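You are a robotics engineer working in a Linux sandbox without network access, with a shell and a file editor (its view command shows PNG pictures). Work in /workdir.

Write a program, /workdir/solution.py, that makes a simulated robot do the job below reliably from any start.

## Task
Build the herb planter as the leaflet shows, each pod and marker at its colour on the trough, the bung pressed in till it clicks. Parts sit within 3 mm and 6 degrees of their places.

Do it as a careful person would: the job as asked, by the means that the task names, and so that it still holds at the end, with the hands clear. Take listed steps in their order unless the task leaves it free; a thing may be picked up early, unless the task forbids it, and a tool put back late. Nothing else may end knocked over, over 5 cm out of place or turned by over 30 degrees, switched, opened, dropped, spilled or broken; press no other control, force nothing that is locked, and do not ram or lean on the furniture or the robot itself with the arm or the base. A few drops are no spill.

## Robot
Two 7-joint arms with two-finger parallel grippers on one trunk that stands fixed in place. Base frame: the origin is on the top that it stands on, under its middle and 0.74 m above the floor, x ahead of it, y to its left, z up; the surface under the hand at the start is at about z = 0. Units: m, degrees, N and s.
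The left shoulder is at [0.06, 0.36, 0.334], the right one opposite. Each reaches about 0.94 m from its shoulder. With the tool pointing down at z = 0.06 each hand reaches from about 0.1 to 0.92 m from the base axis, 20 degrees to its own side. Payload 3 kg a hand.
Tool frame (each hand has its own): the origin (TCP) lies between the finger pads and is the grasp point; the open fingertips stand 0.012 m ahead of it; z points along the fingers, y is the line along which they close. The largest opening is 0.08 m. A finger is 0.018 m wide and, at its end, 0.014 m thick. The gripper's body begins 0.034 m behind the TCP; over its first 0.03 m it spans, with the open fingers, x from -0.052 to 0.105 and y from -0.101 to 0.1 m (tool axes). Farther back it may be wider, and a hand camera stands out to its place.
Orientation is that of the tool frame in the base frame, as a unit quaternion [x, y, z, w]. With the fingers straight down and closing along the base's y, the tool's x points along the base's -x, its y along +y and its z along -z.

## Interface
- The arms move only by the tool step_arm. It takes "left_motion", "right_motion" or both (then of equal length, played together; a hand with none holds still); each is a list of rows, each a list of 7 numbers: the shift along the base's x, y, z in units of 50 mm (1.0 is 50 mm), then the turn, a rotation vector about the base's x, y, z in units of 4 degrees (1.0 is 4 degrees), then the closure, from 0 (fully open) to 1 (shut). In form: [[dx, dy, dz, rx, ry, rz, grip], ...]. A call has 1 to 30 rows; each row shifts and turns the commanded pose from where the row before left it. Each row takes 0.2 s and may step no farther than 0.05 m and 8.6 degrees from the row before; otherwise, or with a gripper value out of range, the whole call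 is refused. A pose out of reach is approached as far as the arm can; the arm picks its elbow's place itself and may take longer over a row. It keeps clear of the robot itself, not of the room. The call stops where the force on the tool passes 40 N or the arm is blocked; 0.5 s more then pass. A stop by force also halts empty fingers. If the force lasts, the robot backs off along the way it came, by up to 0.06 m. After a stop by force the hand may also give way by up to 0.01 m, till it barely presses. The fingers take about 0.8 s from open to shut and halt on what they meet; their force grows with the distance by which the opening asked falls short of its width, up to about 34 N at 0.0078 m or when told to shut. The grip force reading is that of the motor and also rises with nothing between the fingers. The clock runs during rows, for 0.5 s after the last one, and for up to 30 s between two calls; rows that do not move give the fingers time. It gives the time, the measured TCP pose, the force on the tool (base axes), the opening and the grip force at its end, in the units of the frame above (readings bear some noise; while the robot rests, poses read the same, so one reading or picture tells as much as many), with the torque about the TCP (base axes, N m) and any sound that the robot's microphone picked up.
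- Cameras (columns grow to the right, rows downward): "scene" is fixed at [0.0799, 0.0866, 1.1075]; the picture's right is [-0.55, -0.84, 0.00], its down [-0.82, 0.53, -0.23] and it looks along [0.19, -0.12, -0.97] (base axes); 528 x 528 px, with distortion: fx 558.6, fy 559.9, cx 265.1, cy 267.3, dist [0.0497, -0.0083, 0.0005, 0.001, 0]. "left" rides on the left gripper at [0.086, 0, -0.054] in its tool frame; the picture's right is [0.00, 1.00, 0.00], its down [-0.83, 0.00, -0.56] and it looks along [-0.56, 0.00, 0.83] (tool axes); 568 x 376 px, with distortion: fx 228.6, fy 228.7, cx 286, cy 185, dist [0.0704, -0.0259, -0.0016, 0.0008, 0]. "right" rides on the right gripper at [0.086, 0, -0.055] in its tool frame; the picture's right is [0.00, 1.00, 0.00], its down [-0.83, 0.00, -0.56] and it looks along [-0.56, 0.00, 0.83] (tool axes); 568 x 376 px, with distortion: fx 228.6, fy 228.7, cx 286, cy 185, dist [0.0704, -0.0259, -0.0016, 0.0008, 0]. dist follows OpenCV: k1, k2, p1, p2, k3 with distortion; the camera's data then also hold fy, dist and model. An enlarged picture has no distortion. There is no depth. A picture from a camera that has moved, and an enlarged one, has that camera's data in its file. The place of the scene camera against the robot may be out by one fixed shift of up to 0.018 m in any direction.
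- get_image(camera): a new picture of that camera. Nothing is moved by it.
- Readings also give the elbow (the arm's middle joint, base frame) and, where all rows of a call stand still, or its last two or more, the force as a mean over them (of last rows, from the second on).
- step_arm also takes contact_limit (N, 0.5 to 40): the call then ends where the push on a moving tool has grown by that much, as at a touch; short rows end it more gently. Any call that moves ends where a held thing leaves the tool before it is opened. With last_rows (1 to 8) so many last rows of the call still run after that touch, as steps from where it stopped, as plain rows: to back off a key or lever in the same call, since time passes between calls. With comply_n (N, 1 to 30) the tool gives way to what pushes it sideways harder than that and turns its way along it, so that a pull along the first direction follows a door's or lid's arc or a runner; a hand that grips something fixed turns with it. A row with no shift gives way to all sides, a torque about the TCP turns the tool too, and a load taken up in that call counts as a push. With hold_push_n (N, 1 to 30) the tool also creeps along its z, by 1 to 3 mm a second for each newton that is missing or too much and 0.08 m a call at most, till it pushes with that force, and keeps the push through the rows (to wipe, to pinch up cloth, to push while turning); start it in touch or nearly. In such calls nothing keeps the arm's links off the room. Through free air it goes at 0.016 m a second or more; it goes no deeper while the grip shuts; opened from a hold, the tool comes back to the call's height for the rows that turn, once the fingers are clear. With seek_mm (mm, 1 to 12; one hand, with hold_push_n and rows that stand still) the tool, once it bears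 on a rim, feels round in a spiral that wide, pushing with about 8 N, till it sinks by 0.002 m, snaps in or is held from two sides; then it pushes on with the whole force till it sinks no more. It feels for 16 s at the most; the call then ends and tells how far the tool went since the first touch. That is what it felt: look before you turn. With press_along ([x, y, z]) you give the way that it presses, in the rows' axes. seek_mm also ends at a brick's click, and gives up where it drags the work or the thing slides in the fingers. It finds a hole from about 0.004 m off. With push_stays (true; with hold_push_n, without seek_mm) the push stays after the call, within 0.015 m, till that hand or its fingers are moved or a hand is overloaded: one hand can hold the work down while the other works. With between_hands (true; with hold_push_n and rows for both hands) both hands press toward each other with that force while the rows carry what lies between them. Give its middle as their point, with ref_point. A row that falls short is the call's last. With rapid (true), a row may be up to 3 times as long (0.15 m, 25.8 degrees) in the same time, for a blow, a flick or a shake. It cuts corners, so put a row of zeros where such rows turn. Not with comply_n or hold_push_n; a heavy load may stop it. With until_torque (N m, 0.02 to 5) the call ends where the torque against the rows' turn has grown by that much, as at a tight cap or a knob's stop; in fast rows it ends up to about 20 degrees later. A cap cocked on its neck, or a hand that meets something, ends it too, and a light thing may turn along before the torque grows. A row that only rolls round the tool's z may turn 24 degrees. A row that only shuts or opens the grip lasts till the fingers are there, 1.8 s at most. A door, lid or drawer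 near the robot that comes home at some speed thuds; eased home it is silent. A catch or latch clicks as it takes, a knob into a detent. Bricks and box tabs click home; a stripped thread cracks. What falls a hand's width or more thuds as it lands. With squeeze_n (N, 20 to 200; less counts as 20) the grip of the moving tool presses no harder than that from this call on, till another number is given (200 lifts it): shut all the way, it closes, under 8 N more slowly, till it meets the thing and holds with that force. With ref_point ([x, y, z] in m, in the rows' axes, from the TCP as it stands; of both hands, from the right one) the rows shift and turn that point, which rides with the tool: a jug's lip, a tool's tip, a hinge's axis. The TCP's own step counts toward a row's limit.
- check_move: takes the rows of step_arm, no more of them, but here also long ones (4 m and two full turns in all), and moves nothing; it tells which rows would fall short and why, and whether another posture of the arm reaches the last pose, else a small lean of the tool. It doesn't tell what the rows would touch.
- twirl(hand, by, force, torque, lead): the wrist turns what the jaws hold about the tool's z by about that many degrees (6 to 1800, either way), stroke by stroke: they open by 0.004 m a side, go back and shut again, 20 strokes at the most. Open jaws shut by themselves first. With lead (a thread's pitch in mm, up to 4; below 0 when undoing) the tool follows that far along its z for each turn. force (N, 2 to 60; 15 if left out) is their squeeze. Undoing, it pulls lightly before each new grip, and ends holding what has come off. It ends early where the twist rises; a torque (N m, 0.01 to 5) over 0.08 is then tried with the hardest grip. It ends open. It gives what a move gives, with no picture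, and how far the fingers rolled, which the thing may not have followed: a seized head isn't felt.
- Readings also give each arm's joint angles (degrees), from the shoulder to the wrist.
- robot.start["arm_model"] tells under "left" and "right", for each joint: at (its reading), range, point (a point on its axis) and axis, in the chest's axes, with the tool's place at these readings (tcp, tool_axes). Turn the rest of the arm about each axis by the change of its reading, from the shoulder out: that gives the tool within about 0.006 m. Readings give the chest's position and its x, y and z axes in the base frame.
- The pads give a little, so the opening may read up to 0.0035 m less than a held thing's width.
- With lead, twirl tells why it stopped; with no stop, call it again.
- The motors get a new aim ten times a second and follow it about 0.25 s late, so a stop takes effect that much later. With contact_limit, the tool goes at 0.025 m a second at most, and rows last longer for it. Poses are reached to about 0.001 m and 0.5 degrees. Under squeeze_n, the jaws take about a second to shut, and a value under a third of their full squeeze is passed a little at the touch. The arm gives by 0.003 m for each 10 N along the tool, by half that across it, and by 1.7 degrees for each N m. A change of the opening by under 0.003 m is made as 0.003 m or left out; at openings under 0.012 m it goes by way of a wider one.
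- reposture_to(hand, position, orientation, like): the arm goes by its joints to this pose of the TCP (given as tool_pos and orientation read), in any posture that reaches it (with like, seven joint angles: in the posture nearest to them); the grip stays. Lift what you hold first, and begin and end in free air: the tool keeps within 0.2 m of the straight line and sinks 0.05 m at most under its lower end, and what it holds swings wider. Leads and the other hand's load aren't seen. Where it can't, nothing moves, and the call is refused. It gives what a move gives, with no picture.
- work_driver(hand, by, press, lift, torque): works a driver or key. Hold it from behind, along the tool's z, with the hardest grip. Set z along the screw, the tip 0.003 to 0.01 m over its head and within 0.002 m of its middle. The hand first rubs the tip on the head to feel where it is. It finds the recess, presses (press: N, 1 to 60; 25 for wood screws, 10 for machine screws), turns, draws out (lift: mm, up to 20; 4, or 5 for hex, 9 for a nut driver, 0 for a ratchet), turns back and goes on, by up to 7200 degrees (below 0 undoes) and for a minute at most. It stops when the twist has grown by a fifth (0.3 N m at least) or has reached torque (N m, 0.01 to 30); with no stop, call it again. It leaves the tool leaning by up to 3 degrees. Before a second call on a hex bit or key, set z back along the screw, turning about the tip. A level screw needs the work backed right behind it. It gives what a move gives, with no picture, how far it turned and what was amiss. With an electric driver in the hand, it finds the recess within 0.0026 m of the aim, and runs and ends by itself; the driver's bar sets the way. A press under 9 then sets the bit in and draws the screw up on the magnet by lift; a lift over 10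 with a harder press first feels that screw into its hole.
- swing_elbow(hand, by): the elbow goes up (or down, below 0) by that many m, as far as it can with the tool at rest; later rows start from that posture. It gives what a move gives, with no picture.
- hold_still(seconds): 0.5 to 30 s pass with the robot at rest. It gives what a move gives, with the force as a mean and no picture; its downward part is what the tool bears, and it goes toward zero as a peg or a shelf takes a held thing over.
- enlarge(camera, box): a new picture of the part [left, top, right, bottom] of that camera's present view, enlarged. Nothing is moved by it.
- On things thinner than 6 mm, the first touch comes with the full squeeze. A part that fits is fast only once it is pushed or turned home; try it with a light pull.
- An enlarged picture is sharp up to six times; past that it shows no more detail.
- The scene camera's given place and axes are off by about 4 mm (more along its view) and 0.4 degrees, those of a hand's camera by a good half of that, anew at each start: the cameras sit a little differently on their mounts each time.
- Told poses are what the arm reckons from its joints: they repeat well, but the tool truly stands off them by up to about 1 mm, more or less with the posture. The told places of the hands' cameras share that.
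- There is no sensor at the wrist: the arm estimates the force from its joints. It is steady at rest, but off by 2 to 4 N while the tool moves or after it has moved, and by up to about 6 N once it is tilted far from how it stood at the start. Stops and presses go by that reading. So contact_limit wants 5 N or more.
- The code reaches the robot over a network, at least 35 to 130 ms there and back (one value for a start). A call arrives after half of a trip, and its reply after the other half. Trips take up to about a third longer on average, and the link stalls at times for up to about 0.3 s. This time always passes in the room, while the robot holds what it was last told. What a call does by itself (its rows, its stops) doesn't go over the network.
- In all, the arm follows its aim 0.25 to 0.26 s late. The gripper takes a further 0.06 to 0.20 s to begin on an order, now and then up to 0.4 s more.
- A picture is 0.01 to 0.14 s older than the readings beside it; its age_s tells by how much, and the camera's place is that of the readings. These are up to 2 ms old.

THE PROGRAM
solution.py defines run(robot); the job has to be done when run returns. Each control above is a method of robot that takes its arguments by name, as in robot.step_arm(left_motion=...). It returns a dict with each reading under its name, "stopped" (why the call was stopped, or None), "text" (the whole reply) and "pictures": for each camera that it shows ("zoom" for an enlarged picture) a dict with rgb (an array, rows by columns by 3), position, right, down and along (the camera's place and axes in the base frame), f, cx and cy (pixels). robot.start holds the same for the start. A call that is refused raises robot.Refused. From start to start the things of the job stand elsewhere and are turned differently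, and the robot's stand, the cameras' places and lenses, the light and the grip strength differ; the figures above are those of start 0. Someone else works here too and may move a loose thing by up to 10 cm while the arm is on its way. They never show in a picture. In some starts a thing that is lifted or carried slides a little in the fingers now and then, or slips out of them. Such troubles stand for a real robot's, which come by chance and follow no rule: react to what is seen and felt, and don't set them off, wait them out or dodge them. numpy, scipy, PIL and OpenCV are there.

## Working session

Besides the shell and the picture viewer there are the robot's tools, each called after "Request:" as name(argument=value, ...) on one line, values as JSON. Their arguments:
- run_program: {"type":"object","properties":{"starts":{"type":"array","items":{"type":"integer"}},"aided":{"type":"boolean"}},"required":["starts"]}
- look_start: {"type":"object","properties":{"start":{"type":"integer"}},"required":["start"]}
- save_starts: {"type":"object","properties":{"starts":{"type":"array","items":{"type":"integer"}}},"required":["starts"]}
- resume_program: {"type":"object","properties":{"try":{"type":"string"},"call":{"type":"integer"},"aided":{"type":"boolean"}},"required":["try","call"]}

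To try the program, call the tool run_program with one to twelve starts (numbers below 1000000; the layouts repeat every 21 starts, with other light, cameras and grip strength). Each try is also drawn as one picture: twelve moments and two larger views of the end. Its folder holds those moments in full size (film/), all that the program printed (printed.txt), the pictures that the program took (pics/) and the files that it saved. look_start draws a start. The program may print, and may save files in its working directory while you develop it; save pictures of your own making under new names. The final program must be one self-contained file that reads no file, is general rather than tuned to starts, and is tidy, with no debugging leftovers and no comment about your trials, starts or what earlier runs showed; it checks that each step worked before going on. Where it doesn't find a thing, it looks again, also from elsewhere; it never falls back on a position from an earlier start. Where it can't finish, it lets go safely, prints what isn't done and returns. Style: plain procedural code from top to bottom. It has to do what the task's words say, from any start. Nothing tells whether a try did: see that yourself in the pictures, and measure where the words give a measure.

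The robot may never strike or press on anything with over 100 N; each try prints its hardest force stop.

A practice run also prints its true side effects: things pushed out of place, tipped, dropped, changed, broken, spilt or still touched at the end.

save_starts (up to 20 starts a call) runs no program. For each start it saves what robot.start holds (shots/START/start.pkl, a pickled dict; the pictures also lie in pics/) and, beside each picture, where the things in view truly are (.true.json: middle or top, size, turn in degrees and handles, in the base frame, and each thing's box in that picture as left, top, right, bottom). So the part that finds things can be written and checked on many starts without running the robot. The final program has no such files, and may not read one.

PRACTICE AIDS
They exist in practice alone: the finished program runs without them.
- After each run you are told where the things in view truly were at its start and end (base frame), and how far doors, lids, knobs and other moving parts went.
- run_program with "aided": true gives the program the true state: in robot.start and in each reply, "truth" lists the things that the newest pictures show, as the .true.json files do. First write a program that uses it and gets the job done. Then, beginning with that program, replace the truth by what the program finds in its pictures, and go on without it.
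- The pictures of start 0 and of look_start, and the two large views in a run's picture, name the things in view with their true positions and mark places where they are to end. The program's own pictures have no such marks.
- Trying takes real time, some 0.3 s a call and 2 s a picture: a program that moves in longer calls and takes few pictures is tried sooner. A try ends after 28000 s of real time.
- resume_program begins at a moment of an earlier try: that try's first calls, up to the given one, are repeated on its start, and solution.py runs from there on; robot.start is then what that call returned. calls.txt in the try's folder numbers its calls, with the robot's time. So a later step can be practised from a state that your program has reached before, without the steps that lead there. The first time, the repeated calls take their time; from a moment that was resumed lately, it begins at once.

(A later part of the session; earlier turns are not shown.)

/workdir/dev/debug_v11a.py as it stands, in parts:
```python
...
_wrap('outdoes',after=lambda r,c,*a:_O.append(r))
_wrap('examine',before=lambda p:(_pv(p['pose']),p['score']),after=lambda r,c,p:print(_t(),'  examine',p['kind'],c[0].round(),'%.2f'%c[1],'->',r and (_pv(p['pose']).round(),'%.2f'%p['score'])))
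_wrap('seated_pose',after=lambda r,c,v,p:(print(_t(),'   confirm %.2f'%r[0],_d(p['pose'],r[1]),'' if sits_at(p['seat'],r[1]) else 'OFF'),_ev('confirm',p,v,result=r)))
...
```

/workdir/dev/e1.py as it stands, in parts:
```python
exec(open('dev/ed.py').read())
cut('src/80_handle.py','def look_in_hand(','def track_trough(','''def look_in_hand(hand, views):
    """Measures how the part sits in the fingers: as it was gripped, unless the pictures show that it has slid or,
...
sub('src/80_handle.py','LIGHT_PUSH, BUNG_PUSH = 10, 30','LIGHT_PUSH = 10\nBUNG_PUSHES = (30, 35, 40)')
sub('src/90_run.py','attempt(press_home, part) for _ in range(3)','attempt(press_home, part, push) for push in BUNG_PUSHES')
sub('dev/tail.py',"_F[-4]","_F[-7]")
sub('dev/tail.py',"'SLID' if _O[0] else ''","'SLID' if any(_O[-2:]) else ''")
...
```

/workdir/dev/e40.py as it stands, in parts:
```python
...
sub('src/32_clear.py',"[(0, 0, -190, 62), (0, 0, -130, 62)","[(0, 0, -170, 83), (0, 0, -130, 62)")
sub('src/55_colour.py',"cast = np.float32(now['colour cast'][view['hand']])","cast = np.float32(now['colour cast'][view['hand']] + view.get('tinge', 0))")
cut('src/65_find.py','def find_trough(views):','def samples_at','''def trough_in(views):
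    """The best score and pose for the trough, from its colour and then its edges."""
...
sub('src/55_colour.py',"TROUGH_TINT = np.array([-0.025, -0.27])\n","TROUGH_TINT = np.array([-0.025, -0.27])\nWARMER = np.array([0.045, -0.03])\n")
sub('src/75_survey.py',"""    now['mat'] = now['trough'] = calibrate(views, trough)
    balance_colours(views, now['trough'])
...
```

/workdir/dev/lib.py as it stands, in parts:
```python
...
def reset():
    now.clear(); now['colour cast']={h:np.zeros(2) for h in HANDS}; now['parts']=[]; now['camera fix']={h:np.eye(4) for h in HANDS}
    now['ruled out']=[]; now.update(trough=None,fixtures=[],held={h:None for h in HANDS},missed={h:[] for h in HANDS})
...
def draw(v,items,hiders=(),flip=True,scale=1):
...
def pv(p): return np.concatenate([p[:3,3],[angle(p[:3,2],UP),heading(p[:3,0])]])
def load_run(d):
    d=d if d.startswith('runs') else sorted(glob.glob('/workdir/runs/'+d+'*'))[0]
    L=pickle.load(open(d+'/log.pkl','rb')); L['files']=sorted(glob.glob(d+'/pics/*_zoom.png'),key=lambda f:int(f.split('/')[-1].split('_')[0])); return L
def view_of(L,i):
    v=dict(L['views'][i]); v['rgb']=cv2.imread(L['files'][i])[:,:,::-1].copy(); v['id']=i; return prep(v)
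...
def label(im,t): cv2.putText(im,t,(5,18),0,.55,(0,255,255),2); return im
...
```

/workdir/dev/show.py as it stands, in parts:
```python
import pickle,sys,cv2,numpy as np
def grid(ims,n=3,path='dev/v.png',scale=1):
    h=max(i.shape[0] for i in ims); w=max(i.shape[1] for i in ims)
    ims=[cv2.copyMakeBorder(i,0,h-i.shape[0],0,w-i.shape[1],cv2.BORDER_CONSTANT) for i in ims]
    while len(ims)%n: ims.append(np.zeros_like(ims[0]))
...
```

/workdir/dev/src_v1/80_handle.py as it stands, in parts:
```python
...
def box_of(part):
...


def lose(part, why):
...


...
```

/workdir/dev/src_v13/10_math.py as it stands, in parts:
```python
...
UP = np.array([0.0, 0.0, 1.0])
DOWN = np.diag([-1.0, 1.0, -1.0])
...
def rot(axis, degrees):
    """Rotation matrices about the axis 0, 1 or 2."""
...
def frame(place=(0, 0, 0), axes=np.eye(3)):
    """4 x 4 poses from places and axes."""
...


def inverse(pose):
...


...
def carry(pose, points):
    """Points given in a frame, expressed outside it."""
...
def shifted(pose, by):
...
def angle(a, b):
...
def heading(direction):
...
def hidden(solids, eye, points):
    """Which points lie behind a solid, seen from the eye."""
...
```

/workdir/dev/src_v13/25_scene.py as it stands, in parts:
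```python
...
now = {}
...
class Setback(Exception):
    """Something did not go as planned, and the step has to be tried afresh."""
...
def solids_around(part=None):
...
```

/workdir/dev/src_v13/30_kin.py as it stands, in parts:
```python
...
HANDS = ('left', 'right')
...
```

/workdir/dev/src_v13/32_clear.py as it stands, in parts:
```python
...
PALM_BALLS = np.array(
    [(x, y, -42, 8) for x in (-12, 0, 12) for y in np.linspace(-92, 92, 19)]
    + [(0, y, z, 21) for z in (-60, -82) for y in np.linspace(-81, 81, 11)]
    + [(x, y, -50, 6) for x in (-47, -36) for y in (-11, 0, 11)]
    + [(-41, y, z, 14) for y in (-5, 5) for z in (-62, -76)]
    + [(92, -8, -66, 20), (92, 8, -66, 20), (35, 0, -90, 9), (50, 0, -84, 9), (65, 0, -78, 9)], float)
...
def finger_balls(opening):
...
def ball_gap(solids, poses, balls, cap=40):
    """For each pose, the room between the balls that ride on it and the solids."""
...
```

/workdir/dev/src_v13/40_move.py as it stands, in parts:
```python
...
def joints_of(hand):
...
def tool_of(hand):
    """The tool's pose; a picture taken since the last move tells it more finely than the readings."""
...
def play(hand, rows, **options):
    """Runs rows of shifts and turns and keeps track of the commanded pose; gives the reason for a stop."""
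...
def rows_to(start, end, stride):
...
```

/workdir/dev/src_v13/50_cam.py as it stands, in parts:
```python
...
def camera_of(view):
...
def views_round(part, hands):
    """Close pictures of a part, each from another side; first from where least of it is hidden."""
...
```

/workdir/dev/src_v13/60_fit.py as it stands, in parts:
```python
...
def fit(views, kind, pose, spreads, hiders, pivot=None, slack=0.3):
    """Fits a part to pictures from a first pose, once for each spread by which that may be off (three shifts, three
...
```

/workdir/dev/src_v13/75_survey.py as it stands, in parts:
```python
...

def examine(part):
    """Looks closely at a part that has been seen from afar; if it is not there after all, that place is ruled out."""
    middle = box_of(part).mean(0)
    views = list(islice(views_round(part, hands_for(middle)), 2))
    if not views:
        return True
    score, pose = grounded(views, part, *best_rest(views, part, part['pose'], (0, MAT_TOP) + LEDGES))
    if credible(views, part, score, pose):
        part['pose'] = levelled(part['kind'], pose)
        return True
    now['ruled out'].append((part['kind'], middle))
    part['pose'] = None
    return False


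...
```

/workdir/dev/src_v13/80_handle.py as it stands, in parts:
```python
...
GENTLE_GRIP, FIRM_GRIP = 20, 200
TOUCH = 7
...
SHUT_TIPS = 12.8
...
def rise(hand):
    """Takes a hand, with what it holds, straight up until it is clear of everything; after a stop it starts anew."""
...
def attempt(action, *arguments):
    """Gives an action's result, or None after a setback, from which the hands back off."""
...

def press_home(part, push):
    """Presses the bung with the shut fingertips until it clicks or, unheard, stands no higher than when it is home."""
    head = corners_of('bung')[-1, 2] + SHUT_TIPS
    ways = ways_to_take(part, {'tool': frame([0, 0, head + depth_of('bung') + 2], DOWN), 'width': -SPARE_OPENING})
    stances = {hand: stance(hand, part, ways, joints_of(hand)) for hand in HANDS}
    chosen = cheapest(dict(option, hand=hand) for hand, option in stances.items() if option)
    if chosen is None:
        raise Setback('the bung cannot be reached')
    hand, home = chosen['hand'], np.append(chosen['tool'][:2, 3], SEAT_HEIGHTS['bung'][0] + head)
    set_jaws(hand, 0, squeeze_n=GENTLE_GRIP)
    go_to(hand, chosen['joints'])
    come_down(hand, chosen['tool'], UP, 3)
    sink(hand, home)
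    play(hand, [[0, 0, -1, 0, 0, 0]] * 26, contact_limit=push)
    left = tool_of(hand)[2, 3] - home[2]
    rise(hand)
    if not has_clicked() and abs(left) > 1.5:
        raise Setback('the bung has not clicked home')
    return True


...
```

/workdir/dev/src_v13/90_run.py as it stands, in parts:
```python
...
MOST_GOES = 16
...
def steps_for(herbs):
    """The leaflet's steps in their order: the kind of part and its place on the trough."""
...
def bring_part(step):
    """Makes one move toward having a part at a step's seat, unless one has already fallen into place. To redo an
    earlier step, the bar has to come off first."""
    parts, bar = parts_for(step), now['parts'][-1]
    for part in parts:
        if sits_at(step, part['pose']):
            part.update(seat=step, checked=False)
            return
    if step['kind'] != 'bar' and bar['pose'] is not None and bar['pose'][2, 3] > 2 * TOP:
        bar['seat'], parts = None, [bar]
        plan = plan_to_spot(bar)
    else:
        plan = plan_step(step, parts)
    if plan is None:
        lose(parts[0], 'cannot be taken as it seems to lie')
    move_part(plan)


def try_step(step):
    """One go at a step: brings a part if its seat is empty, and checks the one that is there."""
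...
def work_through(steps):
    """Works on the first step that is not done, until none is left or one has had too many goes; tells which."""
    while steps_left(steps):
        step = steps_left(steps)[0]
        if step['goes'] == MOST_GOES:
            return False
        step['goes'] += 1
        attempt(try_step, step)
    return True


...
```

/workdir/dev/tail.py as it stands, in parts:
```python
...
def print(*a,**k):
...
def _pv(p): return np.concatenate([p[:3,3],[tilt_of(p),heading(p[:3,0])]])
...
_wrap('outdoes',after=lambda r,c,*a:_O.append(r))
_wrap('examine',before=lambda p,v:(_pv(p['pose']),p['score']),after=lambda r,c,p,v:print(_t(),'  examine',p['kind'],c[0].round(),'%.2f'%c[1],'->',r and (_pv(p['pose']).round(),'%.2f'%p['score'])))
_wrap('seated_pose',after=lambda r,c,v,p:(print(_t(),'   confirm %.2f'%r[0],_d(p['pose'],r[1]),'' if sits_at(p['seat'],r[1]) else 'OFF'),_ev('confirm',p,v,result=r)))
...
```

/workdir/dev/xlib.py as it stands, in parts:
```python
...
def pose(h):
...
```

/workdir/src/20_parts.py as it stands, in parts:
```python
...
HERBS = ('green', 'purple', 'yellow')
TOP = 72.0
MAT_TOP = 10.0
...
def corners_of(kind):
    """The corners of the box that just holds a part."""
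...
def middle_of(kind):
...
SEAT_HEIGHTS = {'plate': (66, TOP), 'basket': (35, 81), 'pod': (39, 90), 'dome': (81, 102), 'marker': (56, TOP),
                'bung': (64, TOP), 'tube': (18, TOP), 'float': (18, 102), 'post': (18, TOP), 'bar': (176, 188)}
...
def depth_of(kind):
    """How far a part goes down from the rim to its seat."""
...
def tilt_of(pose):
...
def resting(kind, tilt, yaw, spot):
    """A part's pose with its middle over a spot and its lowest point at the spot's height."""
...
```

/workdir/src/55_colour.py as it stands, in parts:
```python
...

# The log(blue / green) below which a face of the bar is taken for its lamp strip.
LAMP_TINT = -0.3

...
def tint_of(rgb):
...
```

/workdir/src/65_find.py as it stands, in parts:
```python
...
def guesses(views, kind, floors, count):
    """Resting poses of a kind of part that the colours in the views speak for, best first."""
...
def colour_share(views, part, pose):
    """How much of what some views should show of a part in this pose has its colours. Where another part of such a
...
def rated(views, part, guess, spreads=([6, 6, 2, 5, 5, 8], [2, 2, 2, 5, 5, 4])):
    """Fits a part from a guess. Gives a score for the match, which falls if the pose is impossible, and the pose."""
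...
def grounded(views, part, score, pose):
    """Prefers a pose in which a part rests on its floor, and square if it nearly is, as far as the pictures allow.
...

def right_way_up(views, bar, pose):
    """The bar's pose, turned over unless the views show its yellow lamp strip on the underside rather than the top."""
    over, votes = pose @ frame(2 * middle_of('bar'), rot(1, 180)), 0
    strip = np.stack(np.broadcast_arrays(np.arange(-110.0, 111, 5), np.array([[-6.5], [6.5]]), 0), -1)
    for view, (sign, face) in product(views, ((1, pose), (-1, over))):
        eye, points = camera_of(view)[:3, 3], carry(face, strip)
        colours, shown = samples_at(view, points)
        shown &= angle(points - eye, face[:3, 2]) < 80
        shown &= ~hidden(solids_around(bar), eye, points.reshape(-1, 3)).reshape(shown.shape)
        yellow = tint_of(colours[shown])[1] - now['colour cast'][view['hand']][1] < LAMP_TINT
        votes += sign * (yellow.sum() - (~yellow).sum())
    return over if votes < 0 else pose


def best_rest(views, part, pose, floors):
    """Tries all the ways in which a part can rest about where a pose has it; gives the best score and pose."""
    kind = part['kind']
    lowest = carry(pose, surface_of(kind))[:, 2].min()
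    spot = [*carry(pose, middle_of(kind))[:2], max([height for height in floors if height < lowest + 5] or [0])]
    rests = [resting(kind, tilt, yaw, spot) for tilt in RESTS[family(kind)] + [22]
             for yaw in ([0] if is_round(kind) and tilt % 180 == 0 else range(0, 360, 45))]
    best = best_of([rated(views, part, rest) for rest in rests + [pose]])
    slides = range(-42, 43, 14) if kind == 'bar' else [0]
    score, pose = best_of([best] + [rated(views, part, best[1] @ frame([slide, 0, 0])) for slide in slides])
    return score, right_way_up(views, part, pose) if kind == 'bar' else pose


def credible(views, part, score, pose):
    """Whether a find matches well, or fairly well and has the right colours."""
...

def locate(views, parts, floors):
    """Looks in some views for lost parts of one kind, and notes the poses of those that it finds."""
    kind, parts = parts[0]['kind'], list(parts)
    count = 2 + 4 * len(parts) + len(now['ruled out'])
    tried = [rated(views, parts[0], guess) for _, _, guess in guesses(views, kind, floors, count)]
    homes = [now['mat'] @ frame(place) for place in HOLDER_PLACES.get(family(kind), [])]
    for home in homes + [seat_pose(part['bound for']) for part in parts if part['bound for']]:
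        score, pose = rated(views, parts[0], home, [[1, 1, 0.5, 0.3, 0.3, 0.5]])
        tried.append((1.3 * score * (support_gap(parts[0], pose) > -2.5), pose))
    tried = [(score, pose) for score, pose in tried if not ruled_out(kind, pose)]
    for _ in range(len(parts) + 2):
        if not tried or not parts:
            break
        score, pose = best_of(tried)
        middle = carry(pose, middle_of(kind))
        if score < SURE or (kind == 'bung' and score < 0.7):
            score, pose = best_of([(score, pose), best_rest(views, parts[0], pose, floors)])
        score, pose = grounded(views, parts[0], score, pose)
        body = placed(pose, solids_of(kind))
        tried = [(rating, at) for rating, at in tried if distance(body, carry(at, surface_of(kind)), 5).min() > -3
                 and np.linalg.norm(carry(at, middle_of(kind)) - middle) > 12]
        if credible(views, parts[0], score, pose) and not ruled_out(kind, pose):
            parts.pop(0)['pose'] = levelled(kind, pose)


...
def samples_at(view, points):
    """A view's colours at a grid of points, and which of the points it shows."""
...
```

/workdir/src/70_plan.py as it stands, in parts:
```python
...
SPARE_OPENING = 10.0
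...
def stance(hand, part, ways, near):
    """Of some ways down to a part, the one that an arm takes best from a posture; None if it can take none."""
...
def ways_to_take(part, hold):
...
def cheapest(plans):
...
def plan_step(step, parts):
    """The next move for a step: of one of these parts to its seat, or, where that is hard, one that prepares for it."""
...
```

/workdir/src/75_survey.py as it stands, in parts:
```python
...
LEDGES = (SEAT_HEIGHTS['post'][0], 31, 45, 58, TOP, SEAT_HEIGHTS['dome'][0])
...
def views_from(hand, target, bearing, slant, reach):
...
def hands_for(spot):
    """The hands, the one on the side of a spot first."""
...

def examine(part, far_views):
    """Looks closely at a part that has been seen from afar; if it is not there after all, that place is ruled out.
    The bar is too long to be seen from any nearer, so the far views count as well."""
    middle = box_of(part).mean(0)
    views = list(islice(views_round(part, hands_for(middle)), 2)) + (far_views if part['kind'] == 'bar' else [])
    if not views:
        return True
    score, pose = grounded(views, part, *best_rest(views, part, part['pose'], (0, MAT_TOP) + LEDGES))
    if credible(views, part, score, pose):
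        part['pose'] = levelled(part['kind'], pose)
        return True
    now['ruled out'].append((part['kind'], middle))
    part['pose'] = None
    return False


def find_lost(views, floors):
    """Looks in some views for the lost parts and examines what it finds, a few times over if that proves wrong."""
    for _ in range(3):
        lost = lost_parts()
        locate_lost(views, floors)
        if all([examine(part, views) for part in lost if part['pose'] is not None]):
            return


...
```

```bash
cd /workdir && export OMP_NUM_THREADS=1 OPENBLAS_NUM_THREADS=1 && cat > dev/t227d.py <<'P'
exec(open('/workdir/dev/lib.py').read())
L=load_run('runs/085_start227')
reset(); now.update(pickle.loads(L['saves'][0][1])); bar=now['parts'][-1]
true=frame([425.6,-157,26.3],rot(2,-91.67)@rot(0,90))
ims=[]
for i in list(range(0,4))+list(range(8,12))+[104,105,138,139]:
    v=view_of(L,i); ims.append(label(cv2.resize(draw(v,[('bar',true)],solids_around(bar)),(520,345)),str(i)))
    print(i,v['hand'],camera_of(v)[:3,3].round(),np.round(fit([v],'bar',true,[[.5]*6],solids_around(bar))[::2],2))
cv2.imwrite('dev/v.png',np.vstack([np.hstack(ims[k:k+3]) for k in range(0,12,3)]))
for ids in ([0,1,2,3],[0,1,2,3,8,9,10,11],[100,101,102,103]):
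    V=[view_of(L,i) for i in ids]; t=time.time()
    print(ids,'true %.2f'%rated(V,bar,true)[0])
    for s,tl,g in guesses(V,'bar',(0,MAT_TOP),6)[:8]: print('   %.2f'%s,pv(g).round(),'%.2f'%rated(V,bar,g)[0])
P
timeout 200 python3 dev/t227d.py
```

```text
0 right [ 453. -185.  369.] [  0.01 103.  ]
1 right [ 453. -185.  369.] [  0.08 103.  ]
2 right [ 311. -155.  338.] [ 0.03 34.  ]
3 right [ 311. -155.  338.] [ 0.01 35.  ]
8 right [ 543. -158.  358.] [  0. 106.]
9 right [ 543. -158.  358.] [  0.1 101. ]
10 left [456. -58. 399.] [  0. 107.]
11 left [456. -57. 399.] [  0.01 105.  ]
104 right [318.  67. 417.] [ 0.09 52.  ]
105 right [ 418. -398.  417.] [  0.07 143.  ]
138 right [318.  66. 417.] [ 0.08 52.  ]
139 right [ 418. -399.  417.] [  0.07 141.  ]
[0, 1, 2, 3] true 0.02
   0.48 [ 452. -503.    0.    0.  -30.] 0.11
   0.46 [ 692. -710.   26.   90.  -33.] 0.10
   0.45 [ 451. -502.   23.  180.  -30.] 0.16
   0.44 [ 339. -435.   10.    0.  148.] 0.19
   0.43 [ 346. -449.   13.  180.  150.] 0.04
   0.43 [ 452. -488.   26.   90.  -33.] 0.07
   0.43 [ 651. -693.   26.   90.  -47.] 0.23
   0.42 [ 476. -513.   10.    0.  -33.] 0.20
[0, 1, 2, 3, 8, 9, 10, 11] true 0.03
   0.49 [236. 334.  26.  90.  85.] 0.00
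   0.48 [ 695. -713.   26.   90.  -33.] 0.20
   0.48 [284. 353.  13. 180. 148.] 0.00
   0.48 [401. 268.  26.  90. -33.] 0.03
   0.46 [375. 298.  16.  90. -25.] 0.01
   0.45 [305. 338.  13. 180. 148.] 0.00
   0.45 [224. 234.  13. 180. -86.] 0.03
   0.45 [347. 313.   0.   0. -30.] 0.01
[100, 101, 102, 103] true 0.04
   0.51 [ 443. -551.    0.    0.  -30.] 0.09
   0.50 [ 419. -529.   10.    0.  -28.] 0.16
   0.49 [ 408. -526.   10.    0.  150.] 0.11
   0.49 [ 418. -541.   13.  180.  -30.] 0.02
   0.49 [ 476. -567.   10.    0.  -33.] 0.20
   0.47 [ 336. -484.   10.    0.  150.] 0.12
   0.47 [ 300. -466.   26.   90.  148.] 0.06
   0.47 [ 442. -556.   13.  180.  -30.] 0.03
```

View /workdir/dev/v.png

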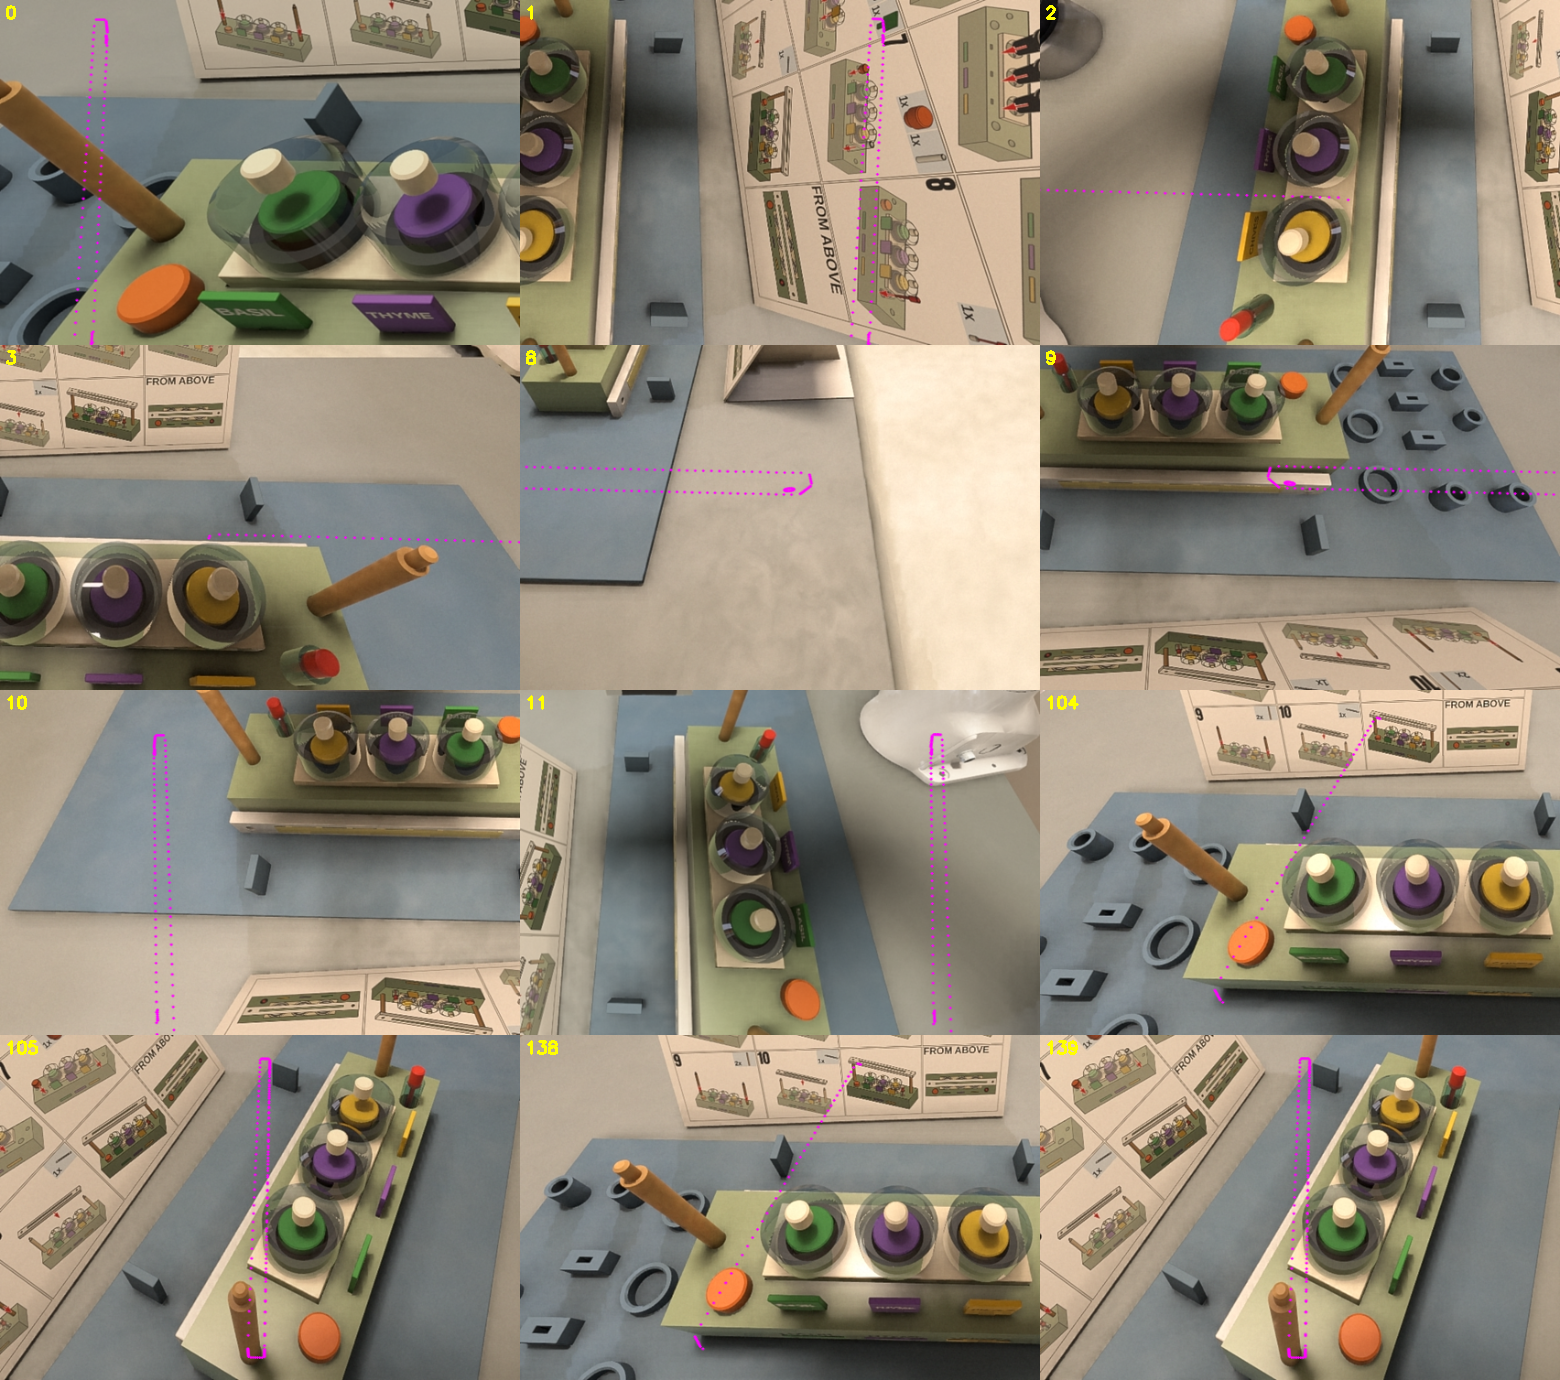

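```bash
cd /workdir && export OMP_NUM_THREADS=1 OPENBLAS_NUM_THREADS=1 && cat > dev/t227d.py <<'P'
exec(open('/workdir/dev/lib.py').read())
L=load_run('runs/085_start227'); L['files']=L['files'][1:]
reset(); now.update(pickle.loads(L['saves'][0][1])); bar=now['parts'][-1]
true=frame([425.6,-157,26.3],rot(2,-91.67)@rot(0,90))
P
cat > dev/t227e.py <<'P'
exec(open('/workdir/dev/t227d.py').read())
for i in list(range(0,4))+list(range(8,12))+[104,105,138,139]:
    v=view_of(L,i); eye=camera_of(v)[:3,3]
    g=np.stack(np.broadcast_arrays(np.arange(-110.0,111,5),np.arange(-14,15,2.)[:,None],0),-1); P=carry(true,g)
    c,sh=samples_at(v,P); a=angle(P-eye,true[:3,2]); sh&=a<88
    print(i,v['hand'],eye.round(),np.round(fit([v],'bar',true,[[.5]*6],solids_around(bar))[::2],2),'ang %.0f'%np.median(a),
      np.array([np.median(tint_of(c[k][sh[k]])[1]) -now['colour cast'][v['hand']][1] if sh[k].any() else 0 for k in range(len(c))]) if sh.any() else '')
for ids in ([0,1,2,3],[0,1,2,3,8,9,10,11],[100,101,102,103]):
    V=[view_of(L,i) for i in ids]; t=time.time()
    print(ids,'true %.2f'%rated(V,bar,true)[0])
    for s,tl,g in guesses(V,'bar',(0,MAT_TOP),6)[:8]: print('   %.2f'%s,pv(g).round(),'%.2f'%rated(V,bar,g)[0])
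P
timeout 200 python3 dev/t227e.py; grep -n "def views_round" -A16 src/50_cam.py;  grep -n "def aim_camera" -A14 src/50_cam.py
```

```text
0 right [ 453. -185.  369.] [  0.32 103.  ] ang 85 [-0.19 -0.19 -0.19 -0.2  -0.21 -0.21 -0.21 -0.21 -0.21 -0.2  -0.19 -0.19 -0.18 -0.17 -0.16]
1 right [ 453. -185.  369.] [  0.38 103.  ] ang 85 [-0.18 -0.19 -0.19 -0.19 -0.2  -0.2  -0.2  -0.2  -0.2  -0.2  -0.19 -0.18 -0.17 -0.16 -0.15]
2 right [ 311. -155.  338.] [ 0.94 34.  ] ang 110 
3 right [ 311. -155.  338.] [ 0.96 35.  ] ang 110 
8 right [ 543. -158.  358.] [  0.28 106.  ] ang 71 [-0.11 -0.17 -0.24 -0.32 -0.38 -0.42 -0.43 -0.43 -0.42 -0.39 -0.35 -0.28 -0.21 -0.16 -0.13]
9 right [ 543. -158.  358.] [ 0.29 90.  ] ang 71 [-0.11 -0.17 -0.24 -0.31 -0.37 -0.41 -0.42 -0.43 -0.42 -0.39 -0.35 -0.29 -0.21 -0.16 -0.13]
10 left [456. -58. 399.] [  0.42 106.  ] ang 86 [-0.2  -0.2  -0.2  -0.19 -0.19 -0.18 -0.18 -0.18 -0.17 -0.17 -0.16 -0.16 -0.15 -0.15 -0.14]
11 left [456. -57. 399.] [  0.4 104. ] ang 86 [-0.2  -0.2  -0.2  -0.2  -0.19 -0.19 -0.18 -0.18 -0.18 -0.17 -0.17 -0.16 -0.16 -0.15 -0.15]
104 right [318.  67. 417.] [ 0.85 50.  ] ang 104 
105 right [ 418. -398.  417.] [  0.75 157.  ] ang 90 
138 right [318.  66. 417.] [ 0.86 50.  ] ang 104 
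139 right [ 418. -399.  417.] [  0.76 157.  ] ang 90 
[0, 1, 2, 3] true 0.53
   0.38 [593. 330.  26.  90.  34.] 0.02
   0.38 [ 490.  259.   23.  180. -144.] 0.00
   0.38 [ 541.  295.   23.  180. -144.] 0.02
   0.37 [ 522. -294.   10.    0.   90.] 0.02
   0.36 [ 511.  274.   23.  180. -144.] 0.01
   0.36 [594. 329.  10.   0.  34.] 0.02
   0.36 [646. 382.  16.  90.  36.] 0.01
   0.35 [620. 354.  26.  90.  34.] 0.00
[0, 1, 2, 3, 8, 9, 10, 11] true 0.42
   0.39 [ 525. -309.   10.    0.   90.] 0.06
   0.38 [ 521. -452.   23.  180.  -93.] 0.07
   0.38 [ 540. -459.   16.   90. -132.] 0.00
   0.38 [ 525. -378.    0.    0.   90.] 0.01
   0.38 [ 522. -354.   10.    0.   90.] 0.06
   0.38 [ 525. -417.   23.  180.  -91.] 0.06
   0.38 [ 522. -387.   23.  180.  -91.] 0.07
   0.37 [  69. -261.   26.   90.    2.] 0.05
[100, 101, 102, 103] true 0.66
   0.49 [ 526.  316.   23.  180. -144.] 0.03
   0.49 [536. 324.  26.  90.  34.] 0.03
   0.48 [574. 351.  10.   0.  39.] 0.00
   0.47 [ 577.  352.   23.  180. -144.] 0.00
   0.47 [ 505.  304.   13.  180. -144.] 0.01
   0.46 [574. 355.  26.  90.  36.] 0.01
   0.46 [ 525. -177.    0.    0.   90.] 0.04
   0.45 [ 525. -117.   10.    0.   90.] 0.10
75:def views_round(part, hands):
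76-    """Close pictures of a part, each from another side; first from where least of it is hidden."""
77-    middle, reach, solids = box_of(part).mean(0), 130 + span_of(part['kind']), solids_around(part)
78-    points = carry(part['pose'], surface_of(part['kind'])[::11])
79-    sights = [(hidden(solids, middle + reach * rot(2, bearing) @ rot(1, -slant) @ UP, points).mean()
80-               + abs(bearing) / 900 + abs(slant - 32) / 200, bearing, slant)
81-              for bearing in range(-135, 181, 45) for slant in (12, 32)]
82-    taken = []
83-    for _, bearing, slant in sorted(sights):
84-        if all(abs(wrapped(bearing - other)) > 60 for other in taken):
85-            hand = next((hand for hand in hands if aim_camera(hand, middle, bearing, slant, reach)), None)
86-            if hand:
87-                taken.append(bearing)
88-                yield close_up(hand, box_of(part), 25)
59:def aim_camera(hand, target, bearing, slant, reach, leeway=25):
60-    """Brings a hand's camera to look at a point: toward a bearing, slanting from the vertical, from a distance."""
61-    poses, costs = [], []
62-    for swerve in np.arange(-leeway, leeway + 1, 12.5 if leeway < 60 else 20):
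63-        for lean, back in ((0, 0), (-10, 0), (10, 0), (0, 50), (-10, 50), (20, 50)):
64-            sight = rot(2, bearing + swerve) @ rot(1, -slant - lean) @ -UP
65-            axes = rot(2, bearing + swerve) @ rot(1, 21 - slant - lean) @ DOWN
66-            poses.append(frame(target - (reach + back) * sight - axes @ MOUNT[hand][:3, 3], axes))
67-            costs.append(3 * abs(swerve) / leeway + abs(lean) / 5 + back / 20)
68-    joints = best_posture(hand, poses, costs)
69-    if joints is None or not travel(hand, joints):
70-        return False
71-    play(hand, [np.zeros(6)])
72-    return True
73-
```

```bash
cd /workdir && export OMP_NUM_THREADS=1 OPENBLAS_NUM_THREADS=1 && cp -r src dev/src_v14a && python3 - <<'P'
def sub(p,old,new):
    s=open(p).read(); assert s.count(old)==1,(p,old); open(p,'w').write(s.replace(old,new))
s=open('src/65_find.py').read()
a=s.index('def right_way_up'); b=s.index('def best_rest')
s=s[:a]+'''def right_way_up(views, bar, pose):
    """The bar's pose, turned over if need be: its underside is yellower along the lamp strip than at the ends."""
    over, votes = pose @ frame(2 * middle_of('bar'), rot(1, 180)), 0
    lines = np.stack(np.broadcast_arrays(np.arange(-160.0, 161, 4), np.array([[-6.5], [6.5]]), 0), -1)
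    for view, (sign, face) in product(views, ((1, pose), (-1, over))):
        eye, points = camera_of(view)[:3, 3], carry(face, lines)
        colours, shown = samples_at(view, points)
        shown &= angle(points - eye, face[:3, 2]) < 77
        shown &= ~hidden(solids_around(bar), eye, points.reshape(-1, 3)).reshape(shown.shape)
        strip, ends = colours[shown & (np.abs(lines[..., 0]) < 110)], colours[shown & (np.abs(lines[..., 0]) > 130)]
        if len(strip) > 60 and len(ends) > 10:
            votes += sign * (tint_of(np.median(ends, 0))[1] - tint_of(np.median(strip, 0))[1] - LAMP_YELLOW)
    return over if votes < 0 else pose


'''+s[b:]
open('src/65_find.py','w').write(s)
sub('src/55_colour.py','''# The log(blue / green) below which a face of the bar is taken for its lamp strip.
LAMP_TINT = -0.3''','''# By how much, at the least, log(blue / green) is lower on the bar's lamp strip than on its white.
LAMP_YELLOW = 0.1''')
sub('src/65_find.py','''def locate(views, parts, floors):''','''def falls_of(part):
    """For the bar, whose white tells little on a pale table: poses under and beside where it was last seen."""
    last = part['last pose']
    if part['kind'] != 'bar' or last is None:
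        return []
    under = frame([*last[:2, 3], MAT_TOP], rot(2, heading(last[:3, 0])))
    return [under @ resting('bar', tilt, 0, [0, side, 0]) for tilt in (0, 90) for side in range(-96, 97, 12)]


def locate(views, parts, floors):''')
sub('src/65_find.py','''    tried = [rated(views, parts[0], guess) for _, _, guess in guesses(views, kind, floors, count)]
''','''    poses = [guess for _, _, guess in guesses(views, kind, floors, count)] + falls_of(parts[0])
    tried = [rated(views, parts[0], pose) for pose in poses]
''')
sub('src/75_survey.py','''def examine(part, far_views):
    """Looks closely at a part that has been seen from afar; if it is not there after all, that place is ruled out.
    The bar is too long to be seen from any nearer, so the far views count as well."""
    middle = box_of(part).mean(0)
    views = list(islice(views_round(part, hands_for(middle)), 2)) + (far_views if part['kind'] == 'bar' else [])
''','''def examine(part):
    """Looks closely at a part that has been seen from afar, and at the bar from both of its sides. If it is not there
    after all, that place is ruled out."""
    middle = box_of(part).mean(0)
    views = list(islice(views_round(part, hands_for(middle)), 2))
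    for side in (-90, 90) if part['kind'] == 'bar' else ():
        views += views_from(hands_for(middle)[0], middle, heading(part['pose'][:3, 0]) + side, 25, 280)
''')
sub('src/75_survey.py','examine(part, views)','examine(part)')
sub('dev/tail.py',"before=lambda p,v:(_pv(p['pose']),p['score']),after=lambda r,c,p,v:","before=lambda p:(_pv(p['pose']),p['score']),after=lambda r,c,p:")
sub('src/80_handle.py','''def press_home(part, push):
    """Presses the bung with the shut fingertips until it clicks or, unheard, stands no higher than when it is home."""
    head = corners_of('bung')[-1, 2] + SHUT_TIPS
    ways = ways_to_take(part, {'tool': frame([0, 0, head + depth_of('bung') + 2], DOWN), 'width': -SPARE_OPENING})
    stances = {hand: stance(hand, part, ways, joints_of(hand)) for hand in HANDS}
    chosen = cheapest(dict(option, hand=hand) for hand, option in stances.items() if option)
    if chosen is None:
        raise Setback('the bung cannot be reached')
    hand, home = chosen['hand'], np.append(chosen['tool'][:2, 3], SEAT_HEIGHTS['bung'][0] + head)
    set_jaws(hand, 0, squeeze_n=GENTLE_GRIP)
    go_to(hand, chosen['joints'])
    come_down(hand, chosen['tool'], UP, 3)
''','''def poise_fingertips(part, tools):
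    """Takes a shut hand over the best of some poses of the tool in a part's frame; gives the hand and that pose."""
    ways = [way for tool in tools for way in ways_to_take(part, {'tool': tool, 'width': -SPARE_OPENING})]
    stances = {hand: stance(hand, part, ways, joints_of(hand)) for hand in HANDS}
    chosen = cheapest(dict(option, hand=hand) for hand, option in stances.items() if option)
    if chosen is None:
        raise Setback('the fingertips cannot get at the %s' % part['kind'])
    set_jaws(chosen['hand'], 0, squeeze_n=GENTLE_GRIP)
    go_to(chosen['hand'], chosen['joints'])
    return chosen['hand'], chosen['tool']


def nudge(bar):
    """Pushes the fallen bar lengthwise toward the mat's bare end, so that it sticks out from beside the trough."""
    ahead = bar['pose'][:3, 0] * np.sign(bar['pose'][:3, 0] @ now['mat'][:3, 0])
    top = frame([*box_of(bar).mean(0)[:2], box_of(bar)[:, 2].max()], rot(2, heading(ahead)))
    tools = np.array([top @ frame([-186, side, -6], rot(0, roll) @ rot(2, spin) @ DOWN) @ frame(-10 * UP)
                      for side, roll, spin in product((-8, 0, 8), range(-40, 41, 10), (90, 270))])
    stroke = 45 * top[:3, 0]
    free = ball_gap(solids_around(bar), shifted(tools, stroke), np.vstack([PALM_BALLS, finger_balls(0)])) > 3
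    hand, tool = poise_fingertips(bar, inverse(bar['pose']) @ tools[free])
    come_down(hand, tool, UP, 0)
    play(hand, rows_to(tool, shifted(tool, stroke), 3) + [np.zeros(6)], contact_limit=TOUCH + 2)
    bar['pose'] = shifted(bar['pose'], (tool_of(hand) - tool)[:3, 3] - 7 * top[:3, 0])
    play(hand, [np.append(-stroke / 15, np.zeros(3))] * 2)
    rise(hand)


def press_home(part, push):
    """Presses the bung with the shut fingertips until it clicks or, unheard, stands no higher than when it is home."""
    head = corners_of('bung')[-1, 2] + SHUT_TIPS
    hand, tool = poise_fingertips(part, [frame([0, 0, head + depth_of('bung') + 2], DOWN)])
    home = np.append(tool[:2, 3], SEAT_HEIGHTS['bung'][0] + head)
    come_down(hand, tool, UP, 3)
''')
sub('src/90_run.py','''    if plan is None:
        lose(parts[0], 'cannot be taken as it seems to lie')
''','''    if plan is None:
        step['goes'] += 2
        if step['kind'] == 'bar' and box_of(bar)[:, 2].max() < TOP:
            attempt(nudge, bar)
        lose(parts[0], 'cannot be taken as it seems to lie')
''')
sub('src/90_run.py',"step['goes'] == MOST_GOES","step['goes'] >= MOST_GOES")
P
cat > dev/t227e.py <<'P'
exec(open('/workdir/dev/t227d.py').read())
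last=bar['last pose']
for ids,ex in (([0,1,2,3],[104,105,8,9,2,3]),):
    V=[view_of(L,i) for i in ids]; t=time.time()
    bar['pose']=None; now['ruled out']=[]; locate(V,[bar],(0,MAT_TOP)); p0=bar['pose']
    V=[view_of(L,i) for i in ex]
    sc,p=grounded(V,bar,*best_rest(V,bar,p0,(0,MAT_TOP)+LEDGES))
    print(pv(p0).round(),'->','%.2f'%sc,pv(p).round(1),credible(V,bar,sc,p),'%.0fs'%(time.time()-t))
    print(pv(right_way_up(V,bar,p@frame(2*middle_of('bar'),rot(1,180)))).round())
class Got(Exception): pass
def set_jaws(*a,**k): pass
def go_to(*a): pass
def come_down(h,tool,*a): raise Got('%s at %s lean %.0f x %s'%(h,carry(inverse(now['trough']),tool[:3,3]).round(),angle(tool[:3,2],-UP),(tool[:3,0]@now['trough'][:3,:3]).round(1)))
step=steps_for(HERBS)[-1]
for tilt,u,v,yaw in ((90,8,62,0),(90,0,59.5,180),(0,0,69,0),(0,7,85,0),(0,0,80,2),(0,0,-72,0),(90,0,-62,0)):
    bar['pose']=now['mat']@resting('bar',tilt,yaw,[u,v,10]); t=time.time()
    try: nudge(bar)
    except (Got,Setback) as e: print((tilt,u,v,yaw),e,'%.0fs'%(time.time()-t),end=' | ')
    bar['pose']=now['mat']@resting('bar',tilt,yaw,[u+38,v,10]); r=plan_step(step,[bar])
    print(r and (r['hand'],'cost %.0f'%r['cost'],'hold',r['hold']['tool'][:3,3].round(),'lean %.0f'%angle(r['tool'][:3,2],-UP),'seat' if r['goal']['step'] else (len(r['goal']['poses']),set(tilt_of(r['goal']['poses']).round().tolist()))),flush=True)
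P
timeout 300 python3 dev/t227e.py
```

```text
[ 424. -156.   25.   84.  -92.] -> 0.44 [ 424.  -156.4   25.3   83.7  -91.7] False 14s
[ 411. -156.   27.   96.   88.]
(90, 8, 62, 0) right at [-178.   72.   47.] lean 10 x [-0.   1.  -0.2] 0s | ('right', 'cost 59', 'hold', array([142.,  19.,   7.]), 'lean 15', (48, {0.0, 64.0}))
(90, 0, 59.5, 180) right at [-186.   69.   47.] lean 10 x [-0.   1.  -0.2] 0s | ('right', 'cost 60', 'hold', array([-142.,   19.,    7.]), 'lean 15', (48, {0.0, 64.0}))
(0, 0, 69, 0) right at [-186.   79.   28.] lean 10 x [-0.   1.  -0.2] 0s | ('right', 'cost 34', 'hold', array([160.,   0.,  16.]), 'lean 15', (2, {0.0}))
(0, 7, 85, 0) right at [-179.   87.   28.] lean 10 x [-0.   1.  -0.2] 0s | ('right', 'cost 34', 'hold', array([160.,   0.,  16.]), 'lean 15', (2, {0.0}))
(0, 0, 80, 2) right at [-186.   83.   28.] lean 10 x [-0.   1.  -0.2] 0s | ('right', 'cost 34', 'hold', array([160.,   0.,  16.]), 'lean 15', (2, {0.0}))
(0, 0, -72, 0) left at [-186.  -76.   28.] lean 20 x [ 0.  -0.9 -0.3] 0s | ('left', 'cost 55', 'hold', array([152.,   0.,  16.]), 'lean 15', (2, {0.0}))
(90, 0, -62, 0) left at [-186.  -70.   47.] lean 0 x [ 0. -1.  0.] 0s | ('right', 'cost 130', 'hold', array([157.,  15.,   7.]), 'lean 58', (24, {90.0}))
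```

```bash
cd /workdir && export OMP_NUM_THREADS=1 OPENBLAS_NUM_THREADS=1 && cat > dev/t227f.py <<'P'
exec(open('/workdir/dev/t227d.py').read())
V=[view_of(L,i) for i in [104,105,8,9,2,3]]
p=frame([424,-156.4,25.3],rot(2,-91.7)@rot(0,83.7))
print('share',colour_share(V,bar,p),colour_share(V,bar,true),[round(colour_share([v],bar,true),2) for v in V])
lines = np.stack(np.broadcast_arrays(np.arange(-160.0, 161, 4), np.array([[-6.5], [6.5]]), 0), -1)
for face in (p,true):
  for view in V[2:4]:
    eye, points = camera_of(view)[:3, 3], carry(face, lines)
    colours, shown = samples_at(view, points); a=angle(points - eye, face[:3, 2])
    strip, ends = colours[shown & (np.abs(lines[..., 0]) < 110)], colours[shown & (np.abs(lines[..., 0]) > 130)]
    print(a.min(),a.max(),len(strip),len(ends),np.median(strip,0),np.median(ends,0))
cv2.imwrite('dev/v.png',np.vstack([np.hstack([draw(v,it,solids_around(bar),scale=1.5) for it in ([],[('bar',true)])]) for v in V[2:4]]))
P
timeout 300 python3 dev/t227f.py; sed -n 60,150p src/60_fit.py
```

```text
share 0.3993046 0.41680083 [np.float32(0.56), np.float32(0.84), np.float32(0.12), np.float32(0.2), np.float64(0.0), np.float64(0.0)]
76.42956608318512 78.08152339342718 110 21 [101.79  86.08  54.98] [112.5  103.29  92.66]
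76.42956608318512 78.08152339342718 110 21 [120.49 101.68  65.12] [125.39 114.25 101.82]
70.21195619601872 72.67033634746865 110 21 [97.17 82.47 52.27] [110.27 100.1   88.06]
70.21195619601872 72.67033634746865 110 21 [114.9   97.86  62.24] [121.02 111.76 100.  ]
    return points[keep], tangents[keep], normals[keep], inside[keep]


def hand_solids(tool, opening):
    """The gripper, for telling what it hides."""
    solids = [box([-22, -102, -110], [22, 102, -33]), box([-54, -18, -90], [-28, 18, -43])]
    for side in (1, -1):
        solids += [slab(21, 17, -7, 13, 0, side * (opening / 2 + 6.5)),
                   slab(22, 18, -19, -7, 0, side * (opening / 2 + 14)),
                   slab(22, 22, -34, -19, 0, side * (opening / 2 + 17))]
    return placed(tool, solids)


def edge_candidates(view, kind, pose, hiders, reach):
    """For each visible edge point of a part, the four likeliest steps in the picture within reach (mm) of it."""
    camera = camera_of(view)
    eye = camera[:3, 3]
    points, tangents, normals, colours = outline(kind, pose, eye)
    keep = in_picture(view, project(view, points, camera), 3) & ((points - eye) @ camera[:3, 2] > 20)
    keep[keep] = ~hidden(hiders + hand_solids(view['tool'], view['opening']), eye, points[keep] + 0.7 * normals[keep])
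    if keep.sum() < 4:
        return None
    points, tangents, normals, colours = points[keep], tangents[keep], normals[keep], colours[keep]
    pixels = project(view, points, camera)
    across = (project(view, points + 0.1 * normals, camera) - pixels) * 10
    along = unit(project(view, points + 0.1 * tangents, camera) - pixels)
    pixel_size = 1 / np.linalg.norm(across, axis=1)
    count = int(np.clip(reach / np.median(pixel_size), 4, 60) / 0.7) + 4
    offsets = 0.7 * np.arange(-count, count + 1) * pixel_size[:, None]
    grid = pixels[:, None] + offsets[..., None] * across[:, None]
    profile = sum(cv2.remap(view['smooth'], np.float32(grid + k * along[:, None]), None, cv2.INTER_LINEAR,
                            borderMode=cv2.BORDER_REPLICATE) for k in (-1.3, 0, 1.3)) / 3
    slope = np.linalg.norm(profile[:, 2:] - profile[:, :-2], axis=2)
    before, middle, after = slope[:, 2:-4], slope[:, 3:-3], slope[:, 4:-2]
    peak = np.clip((before - after) / (before - 2 * middle + after - 1e-6), -1, 1)
    places = offsets[:, 4:-4] + 0.35 * pixel_size[:, None] * peak
    inside, outside = profile[:, 1:-7], profile[:, 7:-1]
    contrast = middle / (profile[:, 4:-4].mean(2) + 25)
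    weights = np.zeros(middle.shape)
    for colour in set(colours):
        rows = colours == colour
        weights[rows] = edge_weight(view, colour, contrast[rows], inside[rows], outside[rows])
    weights *= (middle > before) & (middle >= after)
    best = np.argsort(-weights * np.exp(-0.3 * (places / reach) ** 2), axis=1)[:, :4]
    return {'points': points, 'normals': normals, 'places': np.take_along_axis(places, best, 1),
            'weights': np.take_along_axis(weights, best, 1), 'blur': np.hypot(0.6 * pixel_size, 0.12)}


def shows(view, points):
    """Whether the box round these points reaches into a view."""
    pixels = project(view, points)
    return (pixels.max(0) > 0).all() and (pixels.min(0) < view['rgb'].shape[1::-1]).all()


def joined(matches):
    return {key: np.concatenate([match[key] for match in matches]) for key in matches[0]}


def motion_rates(match, pivot):
    """How each edge point moves outward with the shifts and turns of a frame."""
    lever = np.cross(match['points'] - pivot[:3, 3], match['normals'])
    return np.hstack([match['normals'] @ pivot[:3, :3], np.radians(lever @ pivot[:3, :3])])


def agreement(match, moves, width):
    """For each set of outward moves and each edge point, how well its candidates agree with the move."""
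    misses = (match['places'] - moves[..., None]) / np.hypot(match['blur'], width)[:, None]
    return match['weights'] / (1 + 0.5 * misses ** 2) ** 2


def search_motion(match, rates, spread, slack):
    """The motion within its spread that most edge points agree on, by narrowing random trials."""
    chance = np.random.default_rng(1)
    some = slice(None, None, 1 + len(rates) // 260)
    match, rates = {key: value[some] for key, value in match.items()}, rates[some]
    middle, scatter = np.zeros(len(spread)), np.diag(spread ** 2)
    for _ in range(5):
        trials = chance.multivariate_normal(middle, scatter, 350, method='cholesky')
        trials[0] = middle
        width = np.hypot(slack, 0.35 * np.sqrt(((rates @ scatter) * rates).sum(1).mean()))
        prior = 1 - 0.012 * ((trials / spread) ** 2).sum(1)
        scores = agreement(match, trials @ rates.T, width).max(-1).mean(-1) * prior
        elite = trials[np.argsort(-scores)[:18]]
        middle, scatter = elite[:9].mean(0), np.cov(elite.T) + 0.08 * scatter
    return middle


def settle_motion(match, rates, spread, motion, origin, slack):
    """Robust least squares from a first motion."""
    index = np.arange(len(rates))
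    for width in slack + np.array([0.8, 0.5, 0.3, 0.15, 0.05, 0, 0]):
```

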